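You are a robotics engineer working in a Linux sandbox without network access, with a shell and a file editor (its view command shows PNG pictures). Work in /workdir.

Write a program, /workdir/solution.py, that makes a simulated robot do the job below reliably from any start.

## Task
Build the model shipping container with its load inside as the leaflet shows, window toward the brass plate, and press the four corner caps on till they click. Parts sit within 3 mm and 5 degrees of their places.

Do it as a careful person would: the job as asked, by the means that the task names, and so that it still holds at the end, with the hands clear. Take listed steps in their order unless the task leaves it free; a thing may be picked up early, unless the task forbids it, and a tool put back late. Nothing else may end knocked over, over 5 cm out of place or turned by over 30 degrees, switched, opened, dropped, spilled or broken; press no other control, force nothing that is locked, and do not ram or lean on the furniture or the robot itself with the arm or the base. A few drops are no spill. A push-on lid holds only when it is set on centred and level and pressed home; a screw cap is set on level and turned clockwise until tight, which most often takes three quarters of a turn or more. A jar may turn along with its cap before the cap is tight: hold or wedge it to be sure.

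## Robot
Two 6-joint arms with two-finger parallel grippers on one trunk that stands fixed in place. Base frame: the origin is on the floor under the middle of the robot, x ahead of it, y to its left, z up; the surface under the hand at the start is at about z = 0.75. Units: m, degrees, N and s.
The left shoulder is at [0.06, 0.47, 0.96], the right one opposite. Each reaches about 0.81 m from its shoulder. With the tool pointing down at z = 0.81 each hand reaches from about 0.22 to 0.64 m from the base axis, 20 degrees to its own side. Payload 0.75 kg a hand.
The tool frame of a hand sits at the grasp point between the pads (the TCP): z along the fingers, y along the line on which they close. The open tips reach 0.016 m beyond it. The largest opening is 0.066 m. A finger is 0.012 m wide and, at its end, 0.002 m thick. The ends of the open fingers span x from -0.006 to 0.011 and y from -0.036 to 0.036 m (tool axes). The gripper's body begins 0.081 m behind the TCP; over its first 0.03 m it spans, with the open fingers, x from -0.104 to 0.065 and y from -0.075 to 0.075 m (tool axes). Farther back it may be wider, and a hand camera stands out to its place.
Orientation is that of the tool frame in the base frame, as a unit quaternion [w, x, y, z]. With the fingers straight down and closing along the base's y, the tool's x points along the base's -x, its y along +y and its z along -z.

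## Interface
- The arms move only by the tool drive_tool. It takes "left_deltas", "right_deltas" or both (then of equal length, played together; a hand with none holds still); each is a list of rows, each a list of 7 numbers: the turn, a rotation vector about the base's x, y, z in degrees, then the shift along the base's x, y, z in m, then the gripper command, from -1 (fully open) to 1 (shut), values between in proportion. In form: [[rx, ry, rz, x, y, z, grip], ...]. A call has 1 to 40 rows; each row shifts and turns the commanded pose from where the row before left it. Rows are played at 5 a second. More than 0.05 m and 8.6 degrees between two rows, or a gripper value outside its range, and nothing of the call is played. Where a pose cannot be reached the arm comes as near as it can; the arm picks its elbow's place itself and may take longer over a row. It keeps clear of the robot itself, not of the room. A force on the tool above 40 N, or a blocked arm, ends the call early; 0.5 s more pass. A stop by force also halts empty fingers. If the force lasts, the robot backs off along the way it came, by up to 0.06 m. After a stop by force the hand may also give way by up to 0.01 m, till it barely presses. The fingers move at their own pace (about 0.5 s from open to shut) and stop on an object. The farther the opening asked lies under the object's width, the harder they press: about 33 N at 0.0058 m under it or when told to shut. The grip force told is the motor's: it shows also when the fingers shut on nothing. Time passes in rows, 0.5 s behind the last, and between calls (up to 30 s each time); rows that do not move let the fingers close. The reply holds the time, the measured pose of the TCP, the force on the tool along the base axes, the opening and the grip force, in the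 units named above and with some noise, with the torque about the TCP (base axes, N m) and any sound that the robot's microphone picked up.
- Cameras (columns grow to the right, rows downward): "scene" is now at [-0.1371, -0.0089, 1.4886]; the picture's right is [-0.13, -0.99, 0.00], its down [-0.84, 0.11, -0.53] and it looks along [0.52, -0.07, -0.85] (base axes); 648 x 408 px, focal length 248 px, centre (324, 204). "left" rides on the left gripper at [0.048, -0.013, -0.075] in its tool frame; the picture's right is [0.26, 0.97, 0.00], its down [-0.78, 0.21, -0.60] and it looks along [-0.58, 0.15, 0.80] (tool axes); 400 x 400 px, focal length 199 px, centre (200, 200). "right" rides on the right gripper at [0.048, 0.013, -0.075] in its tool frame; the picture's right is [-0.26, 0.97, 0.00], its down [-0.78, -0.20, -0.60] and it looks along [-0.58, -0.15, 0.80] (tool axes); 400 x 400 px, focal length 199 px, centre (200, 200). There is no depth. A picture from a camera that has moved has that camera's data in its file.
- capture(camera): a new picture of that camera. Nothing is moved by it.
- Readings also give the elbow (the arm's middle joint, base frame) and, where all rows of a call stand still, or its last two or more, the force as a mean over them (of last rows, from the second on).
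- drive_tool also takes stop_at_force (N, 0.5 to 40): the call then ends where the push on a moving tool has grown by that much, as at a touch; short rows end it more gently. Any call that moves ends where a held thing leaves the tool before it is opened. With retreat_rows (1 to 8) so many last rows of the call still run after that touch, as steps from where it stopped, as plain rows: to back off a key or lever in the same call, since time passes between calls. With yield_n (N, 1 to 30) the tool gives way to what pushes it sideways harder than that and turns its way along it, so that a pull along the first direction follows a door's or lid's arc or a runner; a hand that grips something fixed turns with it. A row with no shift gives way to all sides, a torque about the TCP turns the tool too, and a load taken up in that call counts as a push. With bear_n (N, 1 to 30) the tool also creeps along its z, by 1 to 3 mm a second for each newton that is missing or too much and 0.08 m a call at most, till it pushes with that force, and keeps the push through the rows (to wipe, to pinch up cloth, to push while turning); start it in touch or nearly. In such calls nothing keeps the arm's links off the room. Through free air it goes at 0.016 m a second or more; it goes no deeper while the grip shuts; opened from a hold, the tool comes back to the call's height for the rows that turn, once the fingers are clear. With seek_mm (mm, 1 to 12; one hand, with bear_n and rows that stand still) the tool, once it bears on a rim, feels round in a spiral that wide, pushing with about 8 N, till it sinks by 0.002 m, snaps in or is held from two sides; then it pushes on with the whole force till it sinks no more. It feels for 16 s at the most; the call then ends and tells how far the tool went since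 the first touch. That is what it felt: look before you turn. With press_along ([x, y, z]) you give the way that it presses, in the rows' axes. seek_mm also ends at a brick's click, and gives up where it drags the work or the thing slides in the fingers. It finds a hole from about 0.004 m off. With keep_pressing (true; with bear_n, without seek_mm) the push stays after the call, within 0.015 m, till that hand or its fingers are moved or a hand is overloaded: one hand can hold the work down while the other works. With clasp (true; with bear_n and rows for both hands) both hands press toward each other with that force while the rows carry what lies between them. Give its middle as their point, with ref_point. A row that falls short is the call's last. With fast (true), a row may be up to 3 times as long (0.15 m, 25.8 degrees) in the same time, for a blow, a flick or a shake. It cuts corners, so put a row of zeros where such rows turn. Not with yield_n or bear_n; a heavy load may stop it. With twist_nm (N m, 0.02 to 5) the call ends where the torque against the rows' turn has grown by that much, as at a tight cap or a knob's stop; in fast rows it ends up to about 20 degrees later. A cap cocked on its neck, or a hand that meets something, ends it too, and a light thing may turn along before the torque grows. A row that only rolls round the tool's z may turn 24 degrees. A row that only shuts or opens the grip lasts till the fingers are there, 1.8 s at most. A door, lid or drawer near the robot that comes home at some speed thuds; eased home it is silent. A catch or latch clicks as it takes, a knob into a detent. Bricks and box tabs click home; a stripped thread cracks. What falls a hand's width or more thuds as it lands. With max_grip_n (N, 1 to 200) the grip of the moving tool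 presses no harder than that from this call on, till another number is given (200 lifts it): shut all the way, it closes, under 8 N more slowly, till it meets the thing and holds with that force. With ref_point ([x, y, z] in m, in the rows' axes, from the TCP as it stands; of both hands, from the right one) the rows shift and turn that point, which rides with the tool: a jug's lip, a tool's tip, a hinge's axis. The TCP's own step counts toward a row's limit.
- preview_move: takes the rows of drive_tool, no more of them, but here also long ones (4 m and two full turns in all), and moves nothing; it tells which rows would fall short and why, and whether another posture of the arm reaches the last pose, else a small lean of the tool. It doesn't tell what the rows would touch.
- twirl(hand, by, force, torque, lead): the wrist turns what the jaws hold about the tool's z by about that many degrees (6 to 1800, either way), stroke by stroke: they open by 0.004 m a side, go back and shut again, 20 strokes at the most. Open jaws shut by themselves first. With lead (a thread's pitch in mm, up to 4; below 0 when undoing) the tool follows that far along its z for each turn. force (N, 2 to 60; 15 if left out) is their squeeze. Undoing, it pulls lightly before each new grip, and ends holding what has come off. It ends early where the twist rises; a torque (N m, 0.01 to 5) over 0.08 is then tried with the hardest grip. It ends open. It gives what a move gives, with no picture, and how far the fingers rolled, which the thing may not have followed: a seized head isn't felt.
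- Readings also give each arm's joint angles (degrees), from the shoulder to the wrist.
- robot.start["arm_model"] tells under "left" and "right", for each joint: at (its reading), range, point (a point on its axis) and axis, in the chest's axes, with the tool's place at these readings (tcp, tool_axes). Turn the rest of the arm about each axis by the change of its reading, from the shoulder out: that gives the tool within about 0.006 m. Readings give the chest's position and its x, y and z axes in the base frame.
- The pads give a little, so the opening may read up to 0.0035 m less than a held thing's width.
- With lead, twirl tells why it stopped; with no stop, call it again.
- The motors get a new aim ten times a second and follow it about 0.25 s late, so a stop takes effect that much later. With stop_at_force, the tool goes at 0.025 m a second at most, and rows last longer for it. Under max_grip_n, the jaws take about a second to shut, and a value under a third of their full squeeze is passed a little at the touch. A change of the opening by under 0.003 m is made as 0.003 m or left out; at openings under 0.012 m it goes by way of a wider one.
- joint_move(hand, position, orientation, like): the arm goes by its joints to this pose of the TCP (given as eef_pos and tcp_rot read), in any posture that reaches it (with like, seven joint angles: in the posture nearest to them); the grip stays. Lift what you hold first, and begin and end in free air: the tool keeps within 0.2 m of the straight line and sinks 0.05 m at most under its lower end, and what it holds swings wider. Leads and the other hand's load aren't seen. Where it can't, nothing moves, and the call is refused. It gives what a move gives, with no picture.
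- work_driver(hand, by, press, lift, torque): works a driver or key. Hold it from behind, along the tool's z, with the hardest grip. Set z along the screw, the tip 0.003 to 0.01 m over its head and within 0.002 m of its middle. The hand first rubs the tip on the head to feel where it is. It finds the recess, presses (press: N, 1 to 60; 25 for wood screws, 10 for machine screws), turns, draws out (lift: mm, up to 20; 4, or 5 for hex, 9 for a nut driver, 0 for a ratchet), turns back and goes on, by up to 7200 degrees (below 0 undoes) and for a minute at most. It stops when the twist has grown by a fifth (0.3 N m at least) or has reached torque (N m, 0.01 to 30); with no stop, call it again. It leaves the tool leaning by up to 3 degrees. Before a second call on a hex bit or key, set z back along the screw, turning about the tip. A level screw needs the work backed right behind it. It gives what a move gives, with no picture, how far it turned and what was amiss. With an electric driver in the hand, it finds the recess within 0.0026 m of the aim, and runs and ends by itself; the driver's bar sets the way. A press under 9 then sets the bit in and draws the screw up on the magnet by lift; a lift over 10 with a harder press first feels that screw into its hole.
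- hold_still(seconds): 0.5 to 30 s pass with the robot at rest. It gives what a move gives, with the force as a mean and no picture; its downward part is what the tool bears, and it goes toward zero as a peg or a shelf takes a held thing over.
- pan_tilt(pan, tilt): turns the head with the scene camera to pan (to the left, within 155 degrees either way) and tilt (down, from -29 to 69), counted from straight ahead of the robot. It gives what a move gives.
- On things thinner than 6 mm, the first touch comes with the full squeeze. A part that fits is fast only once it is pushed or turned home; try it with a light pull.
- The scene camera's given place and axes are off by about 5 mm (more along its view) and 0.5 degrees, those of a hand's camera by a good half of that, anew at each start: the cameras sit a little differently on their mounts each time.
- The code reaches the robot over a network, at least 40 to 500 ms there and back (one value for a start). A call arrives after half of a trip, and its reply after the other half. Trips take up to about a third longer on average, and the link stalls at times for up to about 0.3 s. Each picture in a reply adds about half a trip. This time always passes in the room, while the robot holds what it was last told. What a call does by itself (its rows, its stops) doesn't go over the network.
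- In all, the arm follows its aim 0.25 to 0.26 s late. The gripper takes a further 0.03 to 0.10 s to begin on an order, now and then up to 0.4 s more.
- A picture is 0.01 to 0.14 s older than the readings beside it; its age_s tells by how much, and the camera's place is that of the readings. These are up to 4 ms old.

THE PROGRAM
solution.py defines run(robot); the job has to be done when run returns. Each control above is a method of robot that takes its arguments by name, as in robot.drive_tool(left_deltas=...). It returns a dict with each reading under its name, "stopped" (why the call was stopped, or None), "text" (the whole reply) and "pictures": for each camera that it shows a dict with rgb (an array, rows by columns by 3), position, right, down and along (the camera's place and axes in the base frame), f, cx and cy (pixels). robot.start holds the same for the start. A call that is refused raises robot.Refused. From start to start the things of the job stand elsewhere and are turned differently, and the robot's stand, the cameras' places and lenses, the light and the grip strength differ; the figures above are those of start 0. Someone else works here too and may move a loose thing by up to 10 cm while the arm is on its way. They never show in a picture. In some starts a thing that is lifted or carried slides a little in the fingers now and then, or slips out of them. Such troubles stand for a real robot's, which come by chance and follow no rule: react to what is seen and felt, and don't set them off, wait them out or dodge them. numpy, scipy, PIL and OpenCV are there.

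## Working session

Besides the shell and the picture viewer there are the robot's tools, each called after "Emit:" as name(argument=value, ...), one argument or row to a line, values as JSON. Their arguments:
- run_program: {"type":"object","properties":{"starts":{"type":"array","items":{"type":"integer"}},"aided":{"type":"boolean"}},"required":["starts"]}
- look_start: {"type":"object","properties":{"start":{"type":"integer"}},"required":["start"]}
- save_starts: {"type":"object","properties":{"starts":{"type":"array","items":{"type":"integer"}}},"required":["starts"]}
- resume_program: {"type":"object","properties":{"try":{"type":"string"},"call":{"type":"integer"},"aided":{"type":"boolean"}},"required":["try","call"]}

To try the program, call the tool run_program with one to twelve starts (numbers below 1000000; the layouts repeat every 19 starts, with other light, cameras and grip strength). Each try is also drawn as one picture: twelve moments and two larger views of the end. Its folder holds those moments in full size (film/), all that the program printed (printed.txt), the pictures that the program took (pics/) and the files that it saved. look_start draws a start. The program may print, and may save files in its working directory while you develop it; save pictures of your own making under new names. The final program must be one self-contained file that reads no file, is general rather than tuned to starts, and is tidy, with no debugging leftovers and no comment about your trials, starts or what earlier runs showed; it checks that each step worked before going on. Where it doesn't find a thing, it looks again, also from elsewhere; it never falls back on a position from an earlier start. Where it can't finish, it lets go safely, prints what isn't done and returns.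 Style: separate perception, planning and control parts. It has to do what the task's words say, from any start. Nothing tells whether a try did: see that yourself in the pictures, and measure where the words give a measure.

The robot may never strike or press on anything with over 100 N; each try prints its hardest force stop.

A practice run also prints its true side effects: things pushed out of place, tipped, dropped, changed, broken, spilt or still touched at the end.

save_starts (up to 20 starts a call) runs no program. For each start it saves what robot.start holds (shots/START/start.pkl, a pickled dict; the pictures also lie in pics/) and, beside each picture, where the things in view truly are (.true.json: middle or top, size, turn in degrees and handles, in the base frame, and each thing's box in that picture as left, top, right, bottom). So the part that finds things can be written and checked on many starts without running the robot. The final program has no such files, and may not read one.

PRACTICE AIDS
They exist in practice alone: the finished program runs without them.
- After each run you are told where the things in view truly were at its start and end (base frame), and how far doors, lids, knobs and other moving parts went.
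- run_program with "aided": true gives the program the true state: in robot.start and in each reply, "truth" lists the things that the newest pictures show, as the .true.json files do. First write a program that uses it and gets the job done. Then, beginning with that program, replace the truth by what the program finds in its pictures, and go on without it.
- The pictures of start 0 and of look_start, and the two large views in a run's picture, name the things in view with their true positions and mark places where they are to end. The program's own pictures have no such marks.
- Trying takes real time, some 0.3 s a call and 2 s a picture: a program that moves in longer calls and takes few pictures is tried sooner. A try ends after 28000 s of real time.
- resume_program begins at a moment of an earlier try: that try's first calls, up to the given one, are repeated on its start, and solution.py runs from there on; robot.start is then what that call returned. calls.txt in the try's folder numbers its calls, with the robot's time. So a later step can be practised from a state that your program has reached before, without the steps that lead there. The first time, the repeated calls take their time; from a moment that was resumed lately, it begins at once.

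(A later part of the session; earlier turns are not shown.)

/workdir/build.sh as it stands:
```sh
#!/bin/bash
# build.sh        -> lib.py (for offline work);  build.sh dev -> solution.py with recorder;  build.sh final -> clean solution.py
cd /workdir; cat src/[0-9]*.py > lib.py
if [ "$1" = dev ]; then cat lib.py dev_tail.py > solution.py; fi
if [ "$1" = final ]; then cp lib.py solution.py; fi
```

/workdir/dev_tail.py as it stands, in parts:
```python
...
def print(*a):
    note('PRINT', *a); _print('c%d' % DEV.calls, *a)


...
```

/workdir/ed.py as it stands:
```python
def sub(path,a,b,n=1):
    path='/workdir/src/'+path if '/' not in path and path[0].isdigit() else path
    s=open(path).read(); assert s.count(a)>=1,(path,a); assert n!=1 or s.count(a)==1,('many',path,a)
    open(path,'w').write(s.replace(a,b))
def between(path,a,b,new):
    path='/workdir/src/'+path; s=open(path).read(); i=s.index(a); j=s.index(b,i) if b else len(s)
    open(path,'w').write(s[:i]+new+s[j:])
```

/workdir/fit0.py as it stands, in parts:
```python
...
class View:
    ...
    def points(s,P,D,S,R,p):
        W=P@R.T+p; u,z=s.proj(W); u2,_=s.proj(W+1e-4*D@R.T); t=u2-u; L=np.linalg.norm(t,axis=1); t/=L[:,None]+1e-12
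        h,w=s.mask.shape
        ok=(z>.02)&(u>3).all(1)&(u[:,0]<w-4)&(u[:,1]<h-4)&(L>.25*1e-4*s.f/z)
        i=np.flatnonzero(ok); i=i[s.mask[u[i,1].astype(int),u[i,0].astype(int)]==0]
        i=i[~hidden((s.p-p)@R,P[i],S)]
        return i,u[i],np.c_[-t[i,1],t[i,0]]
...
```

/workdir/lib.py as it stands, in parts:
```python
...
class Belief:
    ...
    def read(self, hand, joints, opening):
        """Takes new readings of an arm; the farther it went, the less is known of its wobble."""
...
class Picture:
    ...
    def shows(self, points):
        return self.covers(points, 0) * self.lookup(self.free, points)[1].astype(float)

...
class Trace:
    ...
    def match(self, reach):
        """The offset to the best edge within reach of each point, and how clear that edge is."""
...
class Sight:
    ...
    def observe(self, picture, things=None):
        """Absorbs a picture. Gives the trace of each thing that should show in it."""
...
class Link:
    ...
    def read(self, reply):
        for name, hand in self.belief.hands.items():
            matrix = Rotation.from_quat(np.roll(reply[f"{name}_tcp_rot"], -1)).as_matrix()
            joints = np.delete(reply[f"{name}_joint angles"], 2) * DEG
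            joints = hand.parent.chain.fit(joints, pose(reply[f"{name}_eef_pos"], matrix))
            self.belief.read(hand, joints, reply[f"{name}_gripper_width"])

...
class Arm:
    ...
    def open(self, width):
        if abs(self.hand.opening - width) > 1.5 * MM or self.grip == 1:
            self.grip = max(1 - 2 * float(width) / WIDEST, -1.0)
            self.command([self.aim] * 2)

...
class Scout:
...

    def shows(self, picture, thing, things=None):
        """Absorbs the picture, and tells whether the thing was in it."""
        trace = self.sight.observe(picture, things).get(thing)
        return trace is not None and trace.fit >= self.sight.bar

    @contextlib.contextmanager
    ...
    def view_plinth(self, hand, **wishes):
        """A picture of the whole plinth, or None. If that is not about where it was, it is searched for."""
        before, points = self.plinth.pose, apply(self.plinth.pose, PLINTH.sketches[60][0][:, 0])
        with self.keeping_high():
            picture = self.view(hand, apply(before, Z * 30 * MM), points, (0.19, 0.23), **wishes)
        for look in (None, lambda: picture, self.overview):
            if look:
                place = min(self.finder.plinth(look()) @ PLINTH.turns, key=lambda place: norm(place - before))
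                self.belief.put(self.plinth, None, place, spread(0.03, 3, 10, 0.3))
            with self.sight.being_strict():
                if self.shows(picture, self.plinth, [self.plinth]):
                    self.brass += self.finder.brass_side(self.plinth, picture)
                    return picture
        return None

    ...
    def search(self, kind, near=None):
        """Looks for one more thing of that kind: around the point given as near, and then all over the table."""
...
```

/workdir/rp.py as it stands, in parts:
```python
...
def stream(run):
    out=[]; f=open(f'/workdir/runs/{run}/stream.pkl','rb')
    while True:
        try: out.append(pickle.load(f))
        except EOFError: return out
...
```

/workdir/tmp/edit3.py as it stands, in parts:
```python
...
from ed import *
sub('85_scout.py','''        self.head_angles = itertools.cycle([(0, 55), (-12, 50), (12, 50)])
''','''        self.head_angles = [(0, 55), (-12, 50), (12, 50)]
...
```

```bash
cd /workdir; python3 - <<'EOF'
from ed import *
sub('85_scout.py','''                if self.shows(picture, self.plinth, [self.plinth]):
                    self.brass''','''                if self.shows(picture, self.plinth, [self.plinth], 150):
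                    self.brass''')
sub('85_scout.py','''    def shows(self, picture, thing, things=None):
        """Absorbs the picture, and tells whether the thing was in it."""
        trace = self.sight.observe(picture, things).get(thing)
        return trace is not None and trace.fit >= self.sight.bar
''','''    def shows(self, picture, thing, things=None, least=0):
        """Absorbs the picture, and tells whether the thing was in it, with at least so many points."""
        trace = self.sight.observe(picture, things).get(thing)
        return trace is not None and trace.fit >= self.sight.bar and len(trace.points) >= least
''')
EOF
./build.sh dev; cat > lint.py <<'EOF'
"""crude undefined-name check"""
import ast,builtins,sys,symtable
src=open(sys.argv[1]).read(); top=symtable.symtable(src,'s','exec'); G={s.get_name() for s in top.get_symbols() if s.is_assigned() or s.is_imported() or s.is_namespace()}|set(dir(builtins))
def walk(t):
    for s in t.get_symbols():
        if s.is_global() and s.get_name() not in G: print('undefined',s.get_name(),t.get_name())
    for c in t.get_children(): walk(c)
walk(top)
tree=ast.parse(src); defs={n.name for n in ast.walk(tree) if isinstance(n,ast.FunctionDef)}; attrs={n.attr for n in ast.walk(tree) if isinstance(n,ast.Attribute)}; names={n.id for n in ast.walk(tree) if isinstance(n,ast.Name) and isinstance(n.ctx,ast.Load)}
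print('unused',sorted(d for d in defs if d not in attrs|names and not d.startswith('__')))
stored={n.attr for n in ast.walk(tree) if isinstance(n,ast.Attribute) and isinstance(n.ctx,ast.Store)}|{n.id for n in ast.walk(tree) if isinstance(n,ast.Name) and isinstance(n.ctx,ast.Store)}
own={n.attr for n in ast.walk(tree) if isinstance(n,ast.Attribute) and isinstance(n.ctx,ast.Load) and ast.unparse(n.value).split('.')[0] in('self','arm','scout') }
print('unknown attrs',sorted(own-defs-stored))
EOF
python3 lint.py lib.py
```

```text
unused ['run', 'wrap']
unknown attrs ['Refused', 'T', 'append', 'astype', 'clip', 'get', 'items', 'max', 'min', 'pop', 'reshape', 'setdefault', 'sum', 'tolist']
```

Emit:
run_program(
  starts=[1,3,5,6,7,8,12,14,15,16,17,18],
  aided=true,
)

```text
start 1: the program ran to its end; ended at 1441 s after 676 calls; force stops 2, the hardest at 42 N; side effects: ct pallet0 on the floor; ct pallet1 on the floor; picture: runs/017_start1/film.png
truly, at the start (base frame, m): model plinth middle [0.491, -0.066, 0.811], turned 5.0 degrees; model pallet middle [0.404, 0.358, 0.77], turned 13.0 degrees; model pallet middle [0.352, 0.245, 0.77], turned 51.0 degrees; model pallet middle [0.453, -0.212, 0.768], turned 40.0 degrees; model fruit bin middle [0.307, 0.098, 0.766], turned -20.0 degrees; model fruit bin middle [0.438, -0.346, 0.778], turned -90.0 degrees; model marble block middle [0.438, -0.432, 0.785], turned -90.0 degrees; model drum middle [0.375, -0.279, 0.786], turned 145.0 degrees; corner post middle [0.458, 0.358, 0.804], turned -90.0 degrees; corner post middle [0.508, -0.45, 0.804], turned -90.0 degrees; corner post middle [0.458, 0.305, 0.804], turned -90.0 degrees; corner post middle [0.508, -0.38, 0.804], turned -90.0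 degrees; long ribbed wall middle [0.608, -0.35, 0.796], turned -90.0 degrees; short ribbed wall middle [0.458, 0.17, 0.796], turned -90.0 degrees; door panel middle [0.508, -0.275, 0.796], turned -90.0 degrees; window panel middle [0.558, -0.35, 0.796], turned -90.0 degrees
truly, at the end (base frame, m): model plinth middle [0.402, -0.082, 0.811], turned -30.0 degrees; model pallet middle [0.403, -0.081, 0.776], turned 60.0 degrees; model fruit bin middle [0.307, 0.098, 0.766], turned -20.0 degrees; model fruit bin middle [0.438, -0.346, 0.778], turned -90.0 degrees; model marble block middle [0.438, -0.432, 0.785], turned -90.0 degrees; model drum middle [0.375, -0.279, 0.786], turned 145.0 degrees; corner post middle [0.458, 0.358, 0.804], turned -90.0 degrees; corner post middle [0.508, -0.45, 0.804], turned -90.0 degrees; corner post middle [0.458, 0.305, 0.804], turned -90.0 degrees; corner post middle [0.508, -0.38, 0.804], turned -90.0 degrees; long ribbed wall middle [0.608, -0.35, 0.796], turned -90.0 degrees; short ribbed wall middle [0.458, 0.17, 0.796], turned -90.0 degrees; door panel middle [0.508, -0.275, 0.796], turned -90.0 degrees; window panel middle [0.558, -0.35, 0.796], turned -90.0 degrees; container roof middle [0.566, 0.25, 0.773], turned -90.0 degrees; corner cap middle [0.482, 0.252, 0.769], turned -113.0 degrees
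c110 Trouble: the left arm was stopped (stopped in row 25 (left hand): the held thing left the tool; the commanded pose is now the measured one).
c291 Trouble: the left arm was stopped (stopped in row 6 (left hand): the force on the tool passed its limit at 41 N (the readings are from after the stop); the commanded pose is now the measured one).
c675 A pallet is nowhere to be seen.
c676 Not done: pallet, pallet, bin, marble block, drum, bin, post, post, post, post, short wall, long wall, window, door, roof, cap, cap, cap, cap.
calls 676 pics 227 clock 1441.0 cpu 80

start 3: the program ran to its end; ended at 2547 s after 1083 calls; force stops 0; side effects: none; picture: runs/017_start3/film.png
truly, at the start (base frame, m): model plinth middle [0.462, -0.141, 0.811], turned -85.0 degrees; model pallet middle [0.346, 0.258, 0.77], turned -122.0 degrees; model pallet middle [0.328, 0.154, 0.77], turned -90.0 degrees; model pallet middle [0.396, -0.346, 0.77], turned -94.0 degrees; model fruit bin middle [0.313, 0.085, 0.778], turned 88.0 degrees; model fruit bin middle [0.379, -0.422, 0.778], turned 73.0 degrees; model marble block middle [0.396, -0.491, 0.785], turned 24.0 degrees; model drum middle [0.331, -0.339, 0.786], turned -153.0 degrees; corner post middle [0.408, 0.258, 0.804], turned -90.0 degrees; corner post middle [0.452, -0.543, 0.804], turned -94.0 degrees; corner post middle [0.408, 0.205, 0.804], turned -90.0 degrees; corner post middle [0.457, -0.473, 0.804], turned -94.0 degrees; long ribbed wall middle [0.559, -0.451, 0.796], turned -94.0 degrees; short ribbed wall middle [0.408, 0.07, 0.796], turned -90.0 degrees; door panel middle [0.464, -0.368, 0.796], turned -94.0 degrees; window panel middle [0.509, -0.447, 0.796], turned -94.0 degrees
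truly, at the end (base frame, m): model plinth middle [0.34, -0.135, 0.811], turned -77.0 degrees; model pallet middle [0.326, -0.073, 0.776], turned -167.0 degrees; model pallet middle [0.34, -0.135, 0.776], turned -168.0 degrees; model pallet middle [0.355, -0.197, 0.776], turned -77.0 degrees; model fruit bin middle [0.325, -0.072, 0.795], turned 103.0 degrees; model marble block middle [0.34, -0.135, 0.802], turned 13.0 degrees; corner post middle [0.273, -0.035, 0.815], turned -167.0 degrees; corner post middle [0.324, -0.255, 0.815], turned -77.0 degrees; corner post middle [0.357, -0.015, 0.815], turned -167.0 degrees; corner post middle [0.408, -0.236, 0.815], turned -79.0 degrees; short ribbed wall middle [0.315, -0.025, 0.815], turned 13.0 degrees; door panel middle [0.366, -0.245, 0.815], turned -167.0 degrees; window panel middle [0.299, -0.145, 0.815], turned -77.0 degrees; container roof middle [0.34, -0.136, 0.869], turned -77.0 degrees; corner cap middle [0.273, -0.035, 0.87], turned 96.0 degrees; corner cap middle [0.407, -0.236, 0.87], turned -43.0 degrees
c534 Trouble: the way is not free.
c906 Trouble: no grip brings the cap to its place.
c935 Trouble: no grip brings the cap to its place.
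c1020 Trouble: no grip brings the cap to its place.
c1028 Trouble: no grip brings the cap to its place.
c1061 Trouble: no grip brings the cap to its place.
c1083 Not done: cap.
calls 1083 pics 246 clock 2547.3 cpu 89

start 5: the program ran to its end; ended at 988 s after 408 calls; force stops 0; side effects: none; picture: runs/017_start5/film.png
truly, at the start (base frame, m): model plinth middle [0.443, -0.156, 0.811], turned -19.0 degrees; model pallet middle [0.309, 0.227, 0.77], turned 147.0 degrees; model pallet middle [0.287, 0.124, 0.77], turned 173.0 degrees; model pallet middle [0.414, -0.377, 0.77], turned -100.0 degrees; model fruit bin middle [0.361, 0.022, 0.778], turned 27.0 degrees; model fruit bin middle [0.395, -0.449, 0.778], turned -89.0 degrees; model marble block middle [0.417, -0.557, 0.785], turned -143.0 degrees; model drum middle [0.242, -0.334, 0.768], turned -91.0 degrees; corner post middle [0.421, 0.239, 0.804], turned -93.0 degrees; corner post middle [0.467, -0.551, 0.804], turned -89.0 degrees; corner post middle [0.418, 0.186, 0.804], turned -93.0 degrees; corner post middle [0.466, -0.481, 0.804], turned -89.0 degrees; long ribbed wall middle [0.565, -0.45, 0.796], turned -89.0 degrees; short ribbed wall middle [0.41, 0.051, 0.796], turned -93.0 degrees; door panel middle [0.464, -0.376, 0.796], turned -89.0 degrees; window panel middle [0.515, -0.451, 0.796], turned -89.0 degrees
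truly, at the end (base frame, m): model plinth middle [0.35, -0.077, 0.811], turned -19.0 degrees; model pallet middle [0.35, -0.078, 0.776], turned 71.0 degrees; model pallet middle [0.29, -0.056, 0.776], turned 160.0 degrees; model pallet middle [0.41, -0.099, 0.776], turned -19.0 degrees; model fruit bin middle [0.29, -0.056, 0.795], turned -20.0 degrees; model fruit bin middle [0.29, -0.056, 0.823], turned -20.0 degrees; model marble block middle [0.35, -0.078, 0.802], turned -109.0 degrees; model drum middle [0.41, -0.099, 0.803], turned -101.0 degrees; corner post middle [0.258, 0.001, 0.815], turned 161.0 degrees; corner post middle [0.467, -0.552, 0.804], turned -90.0 degrees; corner post middle [0.229, -0.08, 0.815], turned 161.0 degrees; corner post middle [0.442, -0.155, 0.815], turned -19.0 degrees; long ribbed wall middle [0.565, -0.45, 0.796], turned -89.0 degrees; short ribbed wall middle [0.41, 0.057, 0.796], turned -95.0 degrees; door panel middle [0.464, -0.377, 0.796], turned -89.0 degrees; window panel middle [0.515, -0.451, 0.796], turned -89.0 degrees
c359 Trouble: the fingers missed the post.
c368 Trouble: the fingers missed the post.
c378 Trouble: the fingers missed the post.
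c387 Trouble: the fingers missed the post.
c396 Trouble: the fingers missed the post.
c405 Trouble: the fingers missed the post.
c408 Not done: post, short wall, long wall, window, door, roof, cap, cap, cap, cap.
calls 408 pics 93 clock 988.0 cpu 42

start 6: the program ran to its end; ended at 1478 s after 647 calls; force stops 0; side effects: none; picture: runs/017_start6/film.png
truly, at the start (base frame, m): model plinth middle [0.464, -0.118, 0.811], turned 2.0 degrees; model pallet middle [0.322, 0.263, 0.77], turned 52.0 degrees; model pallet middle [0.329, 0.168, 0.77], turned -76.0 degrees; model pallet middle [0.367, -0.31, 0.766], turned -89.0 degrees; model fruit bin middle [0.309, 0.074, 0.778], turned -177.0 degrees; model fruit bin middle [0.406, -0.423, 0.778], turned -163.0 degrees; model marble block middle [0.388, -0.532, 0.785], turned -90.0 degrees; model drum middle [0.282, -0.344, 0.786], turned -157.0 degrees; corner post middle [0.419, 0.254, 0.804], turned -90.0 degrees; corner post middle [0.458, -0.55, 0.804], turned -90.0 degrees; corner post middle [0.42, 0.201, 0.804], turned -90.0 degrees; corner post middle [0.458, -0.48, 0.804], turned -90.0 degrees; long ribbed wall middle [0.558, -0.45, 0.796], turned -90.0 degrees; short ribbed wall middle [0.42, 0.066, 0.796], turned -90.0 degrees; door panel middle [0.458, -0.375, 0.796], turned -90.0 degrees; window panel middle [0.508, -0.45, 0.796], turned -90.0 degrees
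truly, at the end (base frame, m): model plinth middle [0.35, -0.068, 0.811], turned -26.0 degrees; corner post middle [0.229, -0.057, 0.815], turned 63.0 degrees; corner post middle [0.432, -0.156, 0.815], turned -26.0 degrees; corner post middle [0.267, 0.02, 0.815], turned -118.0 degrees; long ribbed wall middle [0.369, -0.03, 0.815], turned 154.0 degrees; short ribbed wall middle [0.248, -0.018, 0.815], turned -116.0 degrees; window panel middle [0.331, -0.106, 0.815], turned 154.0 degrees; container roof middle [0.349, -0.068, 0.869], turned 154.0 degrees; corner cap middle [0.267, 0.021, 0.87], turned -108.0 degrees; corner cap middle [0.269, -0.521, 0.757], turned 12.0 degrees; corner cap middle [0.595, -0.573, 0.758], turned -90.0 degrees; corner cap middle [0.229, -0.056, 0.87], turned 139.0 degrees; right model board middle [0.429, -0.45, 0.763], turned -90.0 degrees
c605 Trouble: no grip brings the cap to its place.
c626 Trouble: no grip brings the cap to its place.
c647 Giving up: the plinth is not to be made out.
c647 Not done: cap, cap.
calls 647 pics 159 clock 1477.8 cpu 70

start 7: the program ran to its end; ended at 1143 s after 572 calls; force stops 0; side effects: ct crate0 broken; picture: runs/017_start7/film.png
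truly, at the start (base frame, m): model plinth middle [0.491, -0.009, 0.811], turned -4.0 degrees; model pallet middle [0.34, 0.338, 0.767], turned -99.0 degrees; model pallet middle [0.404, 0.218, 0.77], turned -76.0 degrees; model pallet middle [0.438, -0.258, 0.77], turned -90.0 degrees; model fruit bin middle [0.311, 0.133, 0.772], turned 66.0 degrees; model fruit bin middle [0.438, -0.346, 0.778], turned -90.0 degrees; model marble block middle [0.442, -0.408, 0.785], turned 113.0 degrees; model drum middle [0.278, -0.279, 0.768], turned 87.0 degrees; corner post middle [0.479, 0.35, 0.804], turned -95.0 degrees; corner post middle [0.508, -0.45, 0.804], turned -90.0 degrees; corner post middle [0.475, 0.297, 0.804], turned -95.0 degrees; corner post middle [0.508, -0.38, 0.804], turned -90.0 degrees; long ribbed wall middle [0.608, -0.35, 0.796], turned -90.0 degrees; short ribbed wall middle [0.464, 0.162, 0.796], turned -95.0 degrees; door panel middle [0.508, -0.275, 0.796], turned -90.0 degrees; window panel middle [0.558, -0.35, 0.796], turned -90.0 degrees
truly, at the end (base frame, m): model plinth middle [0.403, -0.082, 0.811], turned -31.0 degrees; model pallet middle [0.348, -0.048, 0.776], turned 149.0 degrees; model pallet middle [0.402, -0.082, 0.776], turned -121.0 degrees; model pallet middle [0.457, -0.115, 0.776], turned -31.0 degrees; model fruit bin middle [6.653, -3.245, -59.985], turned 149.0 degrees; model fruit bin middle [0.347, -0.05, 0.797], turned -121.0 degrees; model marble block middle [0.402, -0.082, 0.802], turned 148.0 degrees; model drum middle [0.457, -0.114, 0.803], turned -128.0 degrees; corner post middle [0.479, 0.35, 0.804], turned -95.0 degrees; corner post middle [0.508, -0.45, 0.804], turned -90.0 degrees; corner post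 middle [0.475, 0.297, 0.804], turned -95.0 degrees; corner post middle [0.508, -0.38, 0.804], turned -90.0 degrees; long ribbed wall middle [0.608, -0.35, 0.796], turned -90.0 degrees; short ribbed wall middle [0.464, 0.162, 0.796], turned -95.0 degrees; door panel middle [0.508, -0.275, 0.796], turned -90.0 degrees; window panel middle [0.558, -0.35, 0.796], turned -90.0 degrees
c221 Trouble: the left arm was stopped (stopped in row 8 (left hand): the held thing left the tool; the commanded pose is now the measured one).
c334 Trouble: the bin does not sit right.
c360 Trouble: the bin does not sit right.
c392 Trouble: the bin does not sit right.
c418 Trouble: the bin does not sit right.
c442 Trouble: the bin does not sit right.
c542 Trouble: the way is not free.
c572 Not done: bin, bin, post, post, post, post, short wall, long wall, window, door, roof, cap, cap, cap, cap.
calls 572 pics 134 clock 1142.5 cpu 53

start 8: the program ran to its end; ended at 2642 s after 1543 calls; force stops 0; side effects: ct crate0 broken; picture: runs/017_start8/film.png
truly, at the start (base frame, m): model plinth middle [0.501, -0.056, 0.811], turned 14.0 degrees; model pallet middle [0.325, 0.355, 0.77], turned 15.0 degrees; model pallet middle [0.364, 0.249, 0.77], turned -88.0 degrees; model pallet middle [0.438, -0.275, 0.77], turned 176.0 degrees; model fruit bin middle [0.339, 0.118, 0.778], turned -10.0 degrees; model fruit bin middle [0.438, -0.346, 0.778], turned -90.0 degrees; model marble block middle [0.438, -0.432, 0.785], turned -90.0 degrees; model drum middle [0.285, -0.397, 0.768], turned -87.0 degrees; corner post middle [0.441, 0.355, 0.804], turned -88.0 degrees; corner post middle [0.508, -0.45, 0.804], turned -90.0 degrees; corner post middle [0.443, 0.302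, 0.804], turned -88.0 degrees; corner post middle [0.508, -0.38, 0.804], turned -90.0 degrees; long ribbed wall middle [0.608, -0.35, 0.796], turned -90.0 degrees; short ribbed wall middle [0.446, 0.167, 0.796], turned -88.0 degrees; door panel middle [0.508, -0.275, 0.796], turned -90.0 degrees; window panel middle [0.558, -0.35, 0.796], turned -90.0 degrees
truly, at the end (base frame, m): model plinth middle [0.399, -0.072, 0.811], turned -15.0 degrees; model pallet middle [0.4, -0.071, 0.776], turned -105.0 degrees; model pallet middle [0.338, -0.055, 0.776], turned 165.0 degrees; model pallet middle [0.461, -0.088, 0.776], turned -105.0 degrees; model fruit bin middle [6.65, -3.248, -59.984], turned 75.0 degrees; model fruit bin middle [0.447, -0.341, 0.778], turned -90.0 degrees; model marble block middle [0.4, -0.072, 0.802], turned -15.0 degrees; model drum middle [0.461, -0.087, 0.803], turned 57.0 degrees; corner post middle [0.441, 0.355, 0.804], turned -88.0 degrees; corner post middle [0.508, -0.45, 0.804], turned -90.0 degrees; corner post middle [0.443, 0.302, 0.804], turned -88.0 degrees; corner post middle [0.508, -0.38, 0.804], turned -90.0 degrees; long ribbed wall middle [0.608, -0.35, 0.796], turned -90.0 degrees; short ribbed wall middle [0.446, 0.167, 0.796], turned -88.0 degrees; door panel middle [0.508, -0.275, 0.796], turned -90.0 degrees; window panel middle [0.558, -0.35, 0.796], turned -90.0 degrees
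c205 Trouble: the left arm was stopped (stopped in row 7 (left hand): the held thing left the tool; the commanded pose is now the measured one).
c480 Trouble: the bin does not go in.
c707 Trouble: the bin does not go in.
c969 Trouble: the bin does not go in.
c1203 Trouble: the bin does not go in.
c1437 Trouble: the bin does not go in.
c1543 Not done: bin, bin, post, post, post, post, short wall, long wall, window, door, roof, cap, cap, cap, cap.
calls 1543 pics 272 clock 2641.6 cpu 89

start 12: the program ran to its end; ended at 952 s after 415 calls; force stops 0; side effects: none; picture: runs/017_start12/film.png
truly, at the start (base frame, m): model plinth middle [0.497, -0.054, 0.811], turned -91.0 degrees; model pallet middle [0.364, 0.372, 0.77], turned -146.0 degrees; model pallet middle [0.383, 0.288, 0.77], turned 83.0 degrees; model pallet middle [0.443, -0.272, 0.77], turned -84.0 degrees; model fruit bin middle [0.328, 0.15, 0.778], turned -158.0 degrees; model fruit bin middle [0.436, -0.341, 0.778], turned 85.0 degrees; model marble block middle [0.474, -0.404, 0.785], turned -112.0 degrees; model drum middle [0.335, -0.252, 0.786], turned 76.0 degrees; corner post middle [0.455, 0.357, 0.804], turned -92.0 degrees; corner post middle [0.533, -0.455, 0.804], turned -84.0 degrees; corner post middle [0.454, 0.304, 0.804], turned -92.0 degrees; corner post middle [0.526, -0.386, 0.804], turned -84.0 degrees; long ribbed wall middle [0.622, -0.345, 0.796], turned -84.0 degrees; short ribbed wall middle [0.45, 0.169, 0.796], turned -92.0 degrees; door panel middle [0.514, -0.281, 0.796], turned -84.0 degrees; window panel middle [0.572, -0.35, 0.796], turned -84.0 degrees
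truly, at the end (base frame, m): model plinth middle [0.364, -0.034, 0.811], turned -73.0 degrees; model pallet middle [0.364, -0.035, 0.776], turned -164.0 degrees; model pallet middle [0.345, 0.026, 0.776], turned 17.0 degrees; model pallet middle [0.382, -0.095, 0.776], turned -73.0 degrees; model fruit bin middle [0.345, 0.026, 0.795], turned -163.0 degrees; model fruit bin middle [0.346, 0.027, 0.823], turned 107.0 degrees; model marble block middle [0.364, -0.034, 0.802], turned -74.0 degrees; model drum middle [0.382, -0.095, 0.803], turned 90.0 degrees; corner post middle [0.373, 0.086, 0.815], turned -163.0 degrees; corner post middle [0.586, -0.526, 0.759], turned 71.0 degrees; corner post middle [0.29, 0.062, 0.815], turned -163.0 degrees; corner post middle [0.355, -0.155, 0.815], turned -73.0 degrees; long ribbed wall middle [0.622, -0.345, 0.796], turned -84.0 degrees; short ribbed wall middle [0.45, 0.169, 0.796], turned -92.0 degrees; door panel middle [0.514, -0.281, 0.796], turned -84.0 degrees; window panel middle [0.572, -0.35, 0.796], turned -84.0 degrees
c342 Trouble: the right arm was stopped (stopped in row 8 (right hand): the held thing left the tool; the commanded pose is now the measured one).
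c387 Trouble: no grip brings the post to its place.
c395 Trouble: no grip brings the post to its place.
c403 Trouble: no grip brings the post to its place.
c411 Trouble: no grip brings the post to its place.
c415 Not done: post, short wall, long wall, window, door, roof, cap, cap, cap, cap.
calls 415 pics 103 clock 951.7 cpu 46

start 14: the program ran to its end; ended at 1497 s after 622 calls; force stops 0; side effects: none; picture: runs/017_start14/film.png
truly, at the start (base frame, m): model plinth middle [0.501, 0.016, 0.811], turned 26.0 degrees; model pallet middle [0.34, 0.486, 0.768], turned 27.0 degrees; model pallet middle [0.406, 0.306, 0.77], turned -12.0 degrees; model pallet middle [0.412, -0.187, 0.77], turned -75.0 degrees; model fruit bin middle [0.322, 0.192, 0.766], turned 170.0 degrees; model fruit bin middle [0.426, -0.263, 0.778], turned -136.0 degrees; model marble block middle [0.424, -0.332, 0.785], turned -90.0 degrees; model drum middle [0.334, -0.185, 0.786], turned 99.0 degrees; corner post middle [0.458, 0.458, 0.804], turned -90.0 degrees; corner post middle [0.494, -0.351, 0.804], turned -90.0 degrees; corner post middle [0.458, 0.405, 0.804], turned -90.0 degrees; corner post middle [0.494, -0.281, 0.804], turned -90.0 degrees; long ribbed wall middle [0.594, -0.252, 0.796], turned -90.0 degrees; short ribbed wall middle [0.458, 0.27, 0.796], turned -90.0 degrees; door panel middle [0.495, -0.176, 0.796], turned -90.0 degrees; window panel middle [0.544, -0.251, 0.796], turned -90.0 degrees
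truly, at the end (base frame, m): model plinth middle [0.394, 0.014, 0.811], turned 4.0 degrees; corner post middle [0.504, 0.065, 0.815], turned 94.0 degrees; corner post middle [0.279, 0.048, 0.815], turned -174.0 degrees; corner post middle [0.284, -0.037, 0.815], turned 7.0 degrees; long ribbed wall middle [0.391, 0.057, 0.815], turned -176.0 degrees; short ribbed wall middle [0.281, 0.005, 0.815], turned -87.0 degrees; container roof middle [0.394, 0.014, 0.869], turned 4.0 degrees; corner cap middle [0.367, -0.395, 0.758], turned 3.0 degrees; corner cap middle [0.285, -0.038, 0.87], turned 1.0 degrees; corner cap middle [0.417, -0.413, 0.757], turned 142.0 degrees; left model board middle [0.478, 0.35, 0.763], turned -90.0 degrees; right model board middle [0.466, -0.251, 0.763], turned -90.0 degrees
c189 Trouble: no grip brings the marble block to its place.
c568 Trouble: no grip brings the cap to its place.
c601 Trouble: no grip brings the cap to its place.
c622 Giving up: the plinth is not to be made out.
c622 Not done: cap, cap, cap.
calls 622 pics 153 clock 1496.8 cpu 69

start 15: the program ran to its end; ended at 680 s after 278 calls; force stops 0; side effects: none; picture: runs/017_start15/film.png
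truly, at the start (base frame, m): model plinth middle [0.521, -0.049, 0.811], turned -99.0 degrees; model pallet middle [0.335, 0.364, 0.77], turned 51.0 degrees; model pallet middle [0.34, 0.252, 0.77], turned 73.0 degrees; model pallet middle [0.466, -0.248, 0.77], turned 96.0 degrees; model fruit bin middle [0.309, 0.134, 0.772], turned 171.0 degrees; model fruit bin middle [0.438, -0.346, 0.778], turned -90.0 degrees; model marble block middle [0.438, -0.432, 0.785], turned -90.0 degrees; model drum middle [0.361, -0.224, 0.786], turned -28.0 degrees; corner post middle [0.458, 0.358, 0.804], turned -90.0 degrees; corner post middle [0.508, -0.45, 0.804], turned -90.0 degrees; corner post middle [0.458, 0.305, 0.804], turned -90.0 degrees; corner post middle [0.508, -0.38, 0.804], turned -90.0 degrees; long ribbed wall middle [0.608, -0.35, 0.796], turned -90.0 degrees; short ribbed wall middle [0.458, 0.17, 0.796], turned -90.0 degrees; door panel middle [0.508, -0.275, 0.796], turned -90.0 degrees; window panel middle [0.558, -0.35, 0.796], turned -90.0 degrees
truly, at the end (base frame, m): model plinth middle [0.414, -0.048, 0.811], turned -83.0 degrees; model pallet middle [0.414, -0.047, 0.776], turned -83.0 degrees; model pallet middle [0.406, 0.015, 0.776], turned 7.0 degrees; model pallet middle [0.422, -0.111, 0.776], turned 97.0 degrees; model fruit bin middle [0.295, 0.146, 0.766], turned 63.0 degrees; model fruit bin middle [0.407, 0.015, 0.795], turned 7.0 degrees; model marble block middle [0.414, -0.047, 0.802], turned -83.0 degrees; model drum middle [0.422, -0.11, 0.803], turned -31.0 degrees; corner post middle [0.458, 0.358, 0.804], turned -90.0 degrees; corner post middle [0.508, -0.45, 0.804], turned -90.0 degrees; corner post middle [0.458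, 0.305, 0.804], turned -90.0 degrees; corner post middle [0.508, -0.38, 0.804], turned -90.0 degrees; long ribbed wall middle [0.608, -0.35, 0.796], turned -90.0 degrees; short ribbed wall middle [0.458, 0.17, 0.796], turned -90.0 degrees; door panel middle [0.508, -0.275, 0.796], turned -90.0 degrees; window panel middle [0.558, -0.35, 0.796], turned -90.0 degrees
c257 Trouble: no grip brings the bin to its place.
c263 Trouble: no grip brings the bin to its place.
c269 Trouble: no grip brings the bin to its place.
c275 Trouble: no grip brings the bin to its place.
c278 Not done: bin, post, post, post, post, short wall, long wall, window, door, roof, cap, cap, cap, cap.
calls 278 pics 76 clock 680.0 cpu 52

start 16: the program ran to its end; ended at 1697 s after 783 calls; force stops 0; side effects: none; picture: runs/017_start16/film.png
truly, at the start (base frame, m): model plinth middle [0.503, -0.01, 0.811], turned -23.0 degrees; model pallet middle [0.34, 0.398, 0.77], turned 104.0 degrees; model pallet middle [0.334, 0.29, 0.77], turned -72.0 degrees; model pallet middle [0.465, -0.209, 0.77], turned -18.0 degrees; model fruit bin middle [0.358, 0.175, 0.778], turned 67.0 degrees; model fruit bin middle [0.439, -0.286, 0.778], turned -92.0 degrees; model marble block middle [0.436, -0.372, 0.785], turned -92.0 degrees; model drum middle [0.363, -0.196, 0.786], turned -92.0 degrees; corner post middle [0.434, 0.389, 0.804], turned -90.0 degrees; corner post middle [0.506, -0.392, 0.804], turned -92.0 degrees; corner post middle [0.435, 0.336, 0.804], turned -90.0 degrees; corner post middle [0.508, -0.322, 0.804], turned -92.0 degrees; long ribbed wall middle [0.609, -0.295, 0.796], turned -92.0 degrees; short ribbed wall middle [0.435, 0.201, 0.796], turned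 -90.0 degrees; door panel middle [0.511, -0.217, 0.796], turned -92.0 degrees; window panel middle [0.559, -0.294, 0.796], turned -92.0 degrees
truly, at the end (base frame, m): model plinth middle [0.396, -0.049, 0.811], turned -14.0 degrees; corner post middle [0.296, 0.02, 0.815], turned 167.0 degrees; corner post middle [0.495, -0.118, 0.815], turned -15.0 degrees; corner post middle [0.275, -0.063, 0.815], turned 167.0 degrees; short ribbed wall middle [0.286, -0.021, 0.815], turned -104.0 degrees; container roof middle [0.396, -0.049, 0.869], turned -14.0 degrees; corner cap middle [0.296, 0.02, 0.87], turned 6.0 degrees; corner cap middle [0.495, -0.118, 0.87], turned -70.0 degrees; corner cap middle [0.275, -0.063, 0.87], turned 128.0 degrees; corner cap middle [0.332, -0.449, 0.757], turned -22.0 degrees; left model board middle [0.455, 0.281, 0.763], turned -90.0 degrees; right model board middle [0.481, -0.291, 0.763], turned -92.0 degrees
c152 Trouble: the right arm was stopped (stopped in row 13 (right hand): the held thing left the tool; the commanded pose is now the measured one).
c192 Trouble: the right arm was stopped (stopped in row 7 (right hand): the held thing left the tool; the commanded pose is now the measured one).
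c443 Trouble: the fingers missed the post.
c455 Trouble: the fingers missed the post.
c745 Trouble: no grip brings the cap to its place.
c751 Trouble: no grip brings the cap to its place.
c757 Trouble: no grip brings the cap to its place.
c763 Trouble: no grip brings the cap to its place.
c783 Giving up: the plinth is not to be made out.
c783 Not done: cap.
calls 783 pics 185 clock 1696.5 cpu 85

start 17: the program ran to its end; ended at 1658 s after 765 calls; force stops 0; side effects: none; picture: runs/017_start17/film.png
truly, at the start (base frame, m): model plinth middle [0.508, -0.105, 0.811], turned -83.0 degrees; model pallet middle [0.367, 0.259, 0.77], turned 120.0 degrees; model pallet middle [0.43, 0.122, 0.77], turned -21.0 degrees; model pallet middle [0.354, -0.518, 0.77], turned 14.0 degrees; model fruit bin middle [0.357, 0.087, 0.778], turned -13.0 degrees; model fruit bin middle [0.438, -0.396, 0.778], turned -90.0 degrees; model marble block middle [0.438, -0.482, 0.785], turned -90.0 degrees; model drum middle [0.396, -0.331, 0.786], turned -118.0 degrees; corner post middle [0.474, 0.294, 0.804], turned -89.0 degrees; corner post middle [0.508, -0.5, 0.804], turned -90.0 degrees; corner post middle [0.475, 0.241, 0.804], turned -89.0 degrees; corner post middle [0.508, -0.43, 0.804], turned -90.0 degrees; long ribbed wall middle [0.608, -0.4, 0.796], turned -90.0 degrees; short ribbed wall middle [0.478, 0.107, 0.796], turned -89.0 degrees; door panel middle [0.508, -0.325, 0.796], turned -90.0 degrees; window panel middle [0.558, -0.4, 0.796], turned -90.0 degrees
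truly, at the end (base frame, m): model plinth middle [0.351, -0.102, 0.811], turned -82.0 degrees; model pallet middle [0.343, -0.039, 0.776], turned 98.0 degrees; model pallet middle [0.35, -0.102, 0.776], turned -82.0 degrees; model pallet middle [0.359, -0.166, 0.776], turned 8.0 degrees; model fruit bin middle [0.343, -0.039, 0.795], turned -82.0 degrees; model marble block middle [0.35, -0.103, 0.802], turned 7.0 degrees; model drum middle [0.359, -0.165, 0.803], turned -82.0 degrees; corner post middle [0.378, 0.016, 0.815], turned -172.0 degrees; corner post middle [0.293, 0.004, 0.815], turned -174.0 degrees; corner post middle [0.323, -0.22, 0.815], turned -79.0 degrees; short ribbed wall middle [0.335, 0.01, 0.815], turned 8.0 degrees; window panel middle [0.308, -0.108, 0.815], turned -82.0 degrees; container roof middle [0.35, -0.103, 0.869], turned -82.0 degrees; corner cap middle [0.378, 0.016, 0.87], turned -7.0 degrees; corner cap middle [0.293, 0.004, 0.87], turned -79.0 degrees; corner cap middle [0.323, -0.22, 0.87], turned -55.0 degrees
c588 Trouble: the cap sits badly in the fingers.
c634 Trouble: the left arm does not reach.
c669 Trouble: the left arm does not reach.
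c691 Trouble: the left arm does not reach.
c765 The container is built.
calls 765 pics 150 clock 1657.5 cpu 67

start 18: the program ran to its end; ended at 1394 s after 663 calls; force stops 0; side effects: none; picture: runs/017_start18/film.png
truly, at the start (base frame, m): model plinth middle [0.455, -0.105, 0.811], turned -97.0 degrees; model pallet middle [0.299, 0.303, 0.77], turned -110.0 degrees; model pallet middle [0.331, 0.218, 0.77], turned -70.0 degrees; model pallet middle [0.388, -0.308, 0.77], turned -90.0 degrees; model fruit bin middle [0.328, 0.142, 0.778], turned -22.0 degrees; model fruit bin middle [0.388, -0.396, 0.778], turned -90.0 degrees; model marble block middle [0.413, -0.472, 0.785], turned -7.0 degrees; model drum middle [0.232, -0.49, 0.768], turned -89.0 degrees; corner post middle [0.408, 0.308, 0.804], turned -90.0 degrees; corner post middle [0.458, -0.5, 0.804], turned -90.0 degrees; corner post middle [0.408, 0.255, 0.804], turned -90.0 degrees; corner post middle [0.458, -0.43, 0.804], turned -90.0 degrees; long ribbed wall middle [0.558, -0.4, 0.796], turned -90.0 degrees; short ribbed wall middle [0.408, 0.12, 0.796], turned -90.0 degrees; door panel middle [0.458, -0.325, 0.796], turned -90.0 degrees; window panel middle [0.508, -0.4, 0.796], turned -90.0 degrees
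truly, at the end (base frame, m): model plinth middle [0.345, -0.086, 0.811], turned -80.0 degrees; model pallet middle [0.334, -0.023, 0.776], turned -170.0 degrees; model pallet middle [0.346, -0.085, 0.776], turned -170.0 degrees; model pallet middle [0.357, -0.148, 0.776], turned -79.0 degrees; model fruit bin middle [0.334, -0.023, 0.795], turned -80.0 degrees; model marble block middle [0.346, -0.085, 0.802], turned 10.0 degrees; corner post middle [0.283, 0.018, 0.815], turned -170.0 degrees; corner post middle [0.408, -0.189, 0.815], turned -81.0 degrees; corner post middle [0.367, 0.034, 0.815], turned -170.0 degrees; corner post middle [0.323, -0.204, 0.815], turned -77.0 degrees; short ribbed wall middle [0.325, 0.025, 0.815], turned 10.0 degrees; door panel middle [0.366, -0.196, 0.815], turned -170.0 degrees; window panel middle [0.302, -0.093, 0.815], turned -80.0 degrees; container roof middle [0.345, -0.086, 0.869], turned -80.0 degrees; corner cap middle [0.367, 0.033, 0.87], turned 169.0 degrees; corner cap middle [0.283, 0.018, 0.87], turned 1.0 degrees
c650 Trouble: no grip brings the cap to its place.
c652 Trouble: no grip brings the cap to its place.
c654 Trouble: no grip brings the cap to its place.
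c656 Trouble: no grip brings the cap to its place.
c658 Trouble: no grip brings the cap to its place.
c660 Trouble: no grip brings the cap to its place.
c663 Not done: cap.
calls 663 pics 147 clock 1394.3 cpu 78
```

```bash
cd /workdir
for s in 1 7 8 12 16; do echo "== $s"; grep -nE "held thing left|heard" runs/017_start$s/log.txt | cut -c1-230 | head -8; done
```

```text
== 1
104:c109 p30 t231  REPLY drive_tool stopped in row 25 (left hand): the held thing left the tool; the commanded pose is now the measured one stopped in row 25 (left hand): the held thing left the tool; the commanded pose is now the
105:c110 p30 t232  PRINT Trouble: the left arm was stopped (stopped in row 25 (left hand): the held thing left the tool; the commanded pose is now the measured one).
227:c296 p58 t587  REPLY drive_tool None heard: thud, thud, thud, thud
== 7
200:c219 p53 t464  REPLY drive_tool stopped in row 8 (left hand): the held thing left the tool; the commanded pose is now the measured one heard: crash | stopped in row 8 (left hand): the held thing left the tool; the commanded po
201:c221 p53 t467  PRINT Trouble: the left arm was stopped (stopped in row 8 (left hand): the held thing left the tool; the commanded pose is now the measured one).
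== 8
177:c203 p46 t425  REPLY drive_tool stopped in row 7 (left hand): the held thing left the tool; the commanded pose is now the measured one heard: crash | stopped in row 7 (left hand): the held thing left the tool; the commanded po
178:c205 p46 t428  PRINT Trouble: the left arm was stopped (stopped in row 7 (left hand): the held thing left the tool; the commanded pose is now the measured one).
== 12
308:c341 p73 t728  REPLY drive_tool stopped in row 8 (right hand): the held thing left the tool; the commanded pose is now the measured one stopped in row 8 (right hand): the held thing left the tool; the commanded pose is now the
309:c342 p73 t729  PRINT Trouble: the right arm was stopped (stopped in row 8 (right hand): the held thing left the tool; the commanded pose is now the measured one).
== 16
139:c151 p40 t332  REPLY drive_tool stopped in row 13 (right hand): the held thing left the tool; the commanded pose is now the measured one heard: thud | stopped in row 13 (right hand): the held thing left the tool; the commanded
140:c152 p40 t332  PRINT Trouble: the right arm was stopped (stopped in row 13 (right hand): the held thing left the tool; the commanded pose is now the measured one).
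177:c191 p53 t433  REPLY drive_tool stopped in row 7 (right hand): the held thing left the tool; the commanded pose is now the measured one stopped in row 7 (right hand): the held thing left the tool; the commanded pose is now the
178:c192 p53 t434  PRINT Trouble: the right arm was stopped (stopped in row 7 (right hand): the held thing left the tool; the commanded pose is now the measured one).
602:c691 p157 t1458  REPLY drive_tool None heard: snap
623:c717 p161 t1509  REPLY drive_tool None heard: snap
645:c739 p166 t1562  REPLY drive_tool None heard: snap
```

```bash
cd /workdir; grep -vE "saw|moved\?|found" runs/017_start7/log.txt | awk '{c=substr($1,2)+0} c>=195 && c<=245' | cut -c1-200; echo; grep -vE "saw|moved\?|found" runs/017_start8/log.txt | awk '{c=substr($1,2)+0} c>=185 && c<=230' | cut -c1-200
```

```text
c200 p50 t436  settled 5 [-0.72  0.47 -0.03 -0.39 -0.12 -0.89]
c202 p51 t439  dip bin [-0.93  0.45 -0.03  0.79  0.84 -1.74]
c203 p51 t441  dip bin [-1.04  0.67  0.03  0.39  0.49 -1.29]
c203 p51 t441  miss bin 0 [0. 0. 0. 0. 0. 0.]
c210 p51 t452  settled 5 [-1.32  0.64 -0.06  0.27 -0.44 -1.76]
c217 p52 t462  settled 5 [-1.26  0.86  0.08 -0.15 -0.13  0.56]
c219 p53 t464  REPLY drive_tool stopped in row 8 (left hand): the held thing left the tool; the commanded pose is now the measured one heard: crash | stopped in row 8 (left hand): the held thing left 
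c221 p53 t467  PRINT Trouble: the left arm was stopped (stopped in row 8 (left hand): the held thing left the tool; the commanded pose is now the measured one).

c188 p44 t402  settled 5 [-1.63  1.45 -0.35 -0.03 -0.02 -0.09]
c195 p45 t413  settled 5 [-0.63  1.06 -0.18  0.07 -1.07  0.56]
c202 p46 t424  settled 5 [-0.73  0.51  0.1   1.08 -0.7   1.85]
c203 p46 t425  REPLY drive_tool stopped in row 7 (left hand): the held thing left the tool; the commanded pose is now the measured one heard: crash | stopped in row 7 (left hand): the held thing left 
c205 p46 t428  PRINT Trouble: the left arm was stopped (stopped in row 7 (left hand): the held thing left the tool; the commanded pose is now the measured one).
```

```bash
cd /workdir; cat > sh.py <<'EOF'
"""sh.py run from to : log lines (no saw) ; sh.py run ov n n n : montage"""
import sys,re
run=sys.argv[1]
if sys.argv[2] in('ov','raw'):
    import cv2,numpy as np,glob
    ns=[int(n) for n in sys.argv[3:]]
    ims=[cv2.resize(cv2.imread(f'runs/{run}/ov/{n:03d}.jpg'),(600,600),interpolation=cv2.INTER_AREA) for n in ns]
    for im,n in zip(ims,ns): cv2.putText(im,str(n),(5,590),0,.8,(255,255,255),2)
    w=3 if len(ims)>4 else 2 if len(ims)==4 else len(ims); ims+=[ims[0]*0]*(-len(ims)%w)
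    cv2.imwrite('tmp/a.png',np.vstack([np.hstack(ims[i:i+w]) for i in range(0,len(ims),w)]))
else:
    a,b=int(sys.argv[2]),int(sys.argv[3]); full=len(sys.argv)>4
    for l in open(f'runs/{run}/log.txt'):
        m=re.match(r'c(\d+) ',l)
        if m and a<=int(m[1])<=b and (full or not re.search(r' saw |moved\?|SNAP',l)): print(re.sub(r' +',' ',l.rstrip())[:170])
EOF
python3 sh.py 017_start7 178 219 f; python3 - <<'EOF'
from rp import *
S=stream('017_start7')
for c,ctl,kw,r,t in S:
    if 192<=c<=221 and 'left_eef_pos' in r: print(c,ctl,len(kw.get('left_deltas',[])),np.array(r['left_eef_pos'])*1000,r['left_contact_force'],r['left_gripper_width'],r['left_finger_force'])
print([s for s in S if s[0]==219][0][3]['text'])
EOF
python3 sh.py 017_start7 ov 48 50 52 53
```

```text
c178 p45 t381 saw r plint:0.97/715 palle:0.96/115 palle:0.92/39 palle:0.97/125 7
c178 p45 t381 seat pallet [-0.413 -0.194 -0.26 -0.25 -0.201 -0.015] 0.250
c178 p45 t381 SNAP 178 cpu 24.305
c178 p45 t381 === FILL bin [-0.064 0. 0.029] plinth [ 0.4 -0.082 -0.545]
c181 p46 t392 saw l plint:0.93/195 palle:1.00/13 palle:0.98/57 8
c183 p47 t399 saw l board:0.97/65 1
c183 p47 t399 saw l bin:0.85/182 1
c183 p47 t399 found bin 1.080 0.902 [0.308 0.133 0.772]
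c183 p47 t399 plan bin left 0.764 [0.308 0.133 0.772] True
c185 p48 t407 saw l plint:1.00/21 4
c185 p48 t407 settled 0 [ 0.239 0.454 0.211 0.197 0.446 -0.043]
c187 p48 t412 settled 1 [-0.11 0.06 -0.16 -0.09 -0.36 0.92]
c188 p48 t413 shut 43.000
c191 p49 t422 saw l plint:0.95/648 palle:1.00/48 palle:0.96/78 palle:0.97/21 8
c191 p49 t422 moved? bin 0.906 0.922
c191 p49 t422 saw l bin*:0.69/182 1
c194 p49 t428 settled 3 [-0.283 0.139 0.128 0.125 -0.304 0.31 ]
c195 p50 t428 saw l plint:0.95/621 palle:1.00/18 palle:0.97/79 palle:0.58/63 6
c195 p50 t428 moved? bin 0.907 0.929
c195 p50 t428 saw l bin*:0.68/182 1
c200 p50 t436 settled 5 [-0.72 0.47 -0.03 -0.39 -0.12 -0.89]
c201 p51 t436 saw l plint:0.97/615 palle:0.93/10 palle:1.00/79 palle:0.76/63 6
c201 p51 t436 moved? bin 0.906 0.929
c201 p51 t436 saw l bin*:0.71/182 1
c202 p51 t439 dip bin [-0.93 0.45 -0.03 0.79 0.84 -1.74]
c203 p51 t441 dip bin [-1.04 0.67 0.03 0.39 0.49 -1.29]
c203 p51 t441 miss bin 0 [0. 0. 0. 0. 0. 0.]
c210 p51 t452 settled 5 [-1.32 0.64 -0.06 0.27 -0.44 -1.76]
c211 p52 t452 saw l plint:0.96/610 palle:0.98/78 palle:0.99/37 5
c211 p52 t452 moved? bin 0.911 0.921
c211 p52 t452 saw l bin*:0.71/182 1
c217 p52 t462 settled 5 [-1.26 0.86 0.08 -0.15 -0.13 0.56]
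c218 p53 t462 saw l plint:0.96/617 palle:1.00/10 palle:0.99/80 palle:1.00/38 6
c218 p53 t462 moved? bin 0.829 0.925
c218 p53 t462 saw l bin*:0.72/175 1
c219 p53 t464 REPLY drive_tool stopped in row 8 (left hand): the held thing left the tool; the commanded pose is now the measured one heard: crash | stopped in row 8 (lef
192 drive_tool 9 [351.8 -47.4 813. ] [0.1, 0.5, 0.2] 0.0428 33.7
193 drive_tool 5 [351.8 -47.5 813.1] [1.3, -0.4, 0.1] 0.0428 32.7
194 drive_tool 5 [351.3 -48.  813.5] [0.9, -1.9, -0.8] 0.0428 32.9
196 drive_tool 5 [352.  -46.5 813.9] [-2.1, 3.0, -1.0] 0.0428 33.3
197 drive_tool 5 [352.1 -46.6 815.2] [-1.8, 1.9, 0.1] 0.0428 33.2
198 drive_tool 5 [352.3 -46.2 813.6] [0.1, -0.5, -0.9] 0.0428 33.1
199 drive_tool 5 [351.7 -46.2 814.7] [-2.3, 3.5, -2.3] 0.0428 33.1
200 drive_tool 5 [351.4 -46.9 812. ] [-0.7, 2.3, -1.5] 0.0428 32.7
202 drive_tool 7 [352.4 -45.9 808.3] [2.3, -3.4, 2.5] 0.0428 33.2
203 drive_tool 7 [352.  -46.  808.7] [-3.9, 6.4, 0.1] 0.0428 33.2
204 drive_tool 7 [351.9 -46.4 809.5] [-1.0, 1.5, -0.7] 0.0428 33.5
205 drive_tool 5 [351.7 -46.7 810.5] [2.8, -4.6, -0.7] 0.0428 32.9
206 drive_tool 5 [351.5 -46.8 809.8] [2.7, -4.5, -0.9] 0.0428 33.3
207 drive_tool 5 [351.5 -46.9 809.7] [2.7, -3.4, 0.3] 0.0428 32.6
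208 drive_tool 5 [351.5 -46.9 809.8] [-1.4, 0.1, -0.4] 0.0428 32.8
209 drive_tool 5 [351.5 -47.  809.9] [0.3, 0.5, -0.5] 0.0428 32.9
210 drive_tool 5 [351.5 -47.1 810.2] [-0.6, 1.8, -0.1] 0.0428 33.1
212 drive_tool 5 [351.5 -47.2 810.3] [1.2, -2.1, -0.7] 0.0428 33.2
213 drive_tool 5 [351.7 -46.9 812.2] [1.1, -2.0, -2.3] 0.0428 32.9
214 drive_tool 5 [351.5 -46.5 812.4] [-1.9, 2.8, -1.4] 0.0428 32.8
215 drive_tool 5 [351.6 -46.6 812.6] [0.7, -1.0, -1.0] 0.0428 33.1
216 drive_tool 5 [351.5 -46.5 812.7] [-1.6, 3.2, -1.4] 0.0428 33.0
217 drive_tool 5 [351.3 -46.7 812.8] [1.5, -3.5, -0.9] 0.0428 32.7
219 drive_tool 11 [348.8 -50.2 803.8] [1.4, -1.5, 0.3] 0.0 24.5
220 joint_move 0 [348.9 -50.  803.4] [-0.4, 0.4, -0.7] 0.0 25.1
221 drive_tool 8 [348.5 -50.2 817.7] [0.5, -0.3, 0.3] 0.0 25.0
clock: 464.3
left_eef_pos: [0.3488, -0.0502, 0.8038]
left_tcp_rot: [-0.245, -0.464, 0.838, -0.154]
left_contact_force: [1.4, -1.5, 0.3]
left_moment: [0.06, 0.01, -0.04]
left_gripper_width: 0.0
left_finger_force: 24.5
left_joint angles: [51.0, 52.0, 0.0, 63.2, 37.7, 57.1, 90.1]
left_elbow: [0.2319, 0.258, 1.0978]
right_eef_pos: [0.3593, -0.4999, 1.0509]
right_tcp_rot: [0.001, 0.001, 1.0, 0.0]
right_contact_force: [0.6, 0.0, 0.4]
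right_moment: [-0.03, -0.01, 0.01]
right_gripper_width: 0.0562
right_finger_force: 0.1
right_joint angles: [-5.7, -11.0, 0.0, 103.9, 0.0, 87.1, -5.7]
right_elbow: [0.0608, -0.47, 1.266]
left joints allow a turn about the tool's z of: [260.0, -80.0]
chest position: [-0.0, -0.0001, 0.96]
chest axes: [[1.0, 0.0, 0.0], [0.0, 1.0, 0.0], [0.0, 0.0, 1.0]]
head pan, tilt: [-0.1, 55.1]
heard: crash
stopped in row 8 (left hand): the held thing left the tool; the commanded pose is now the measured one
```

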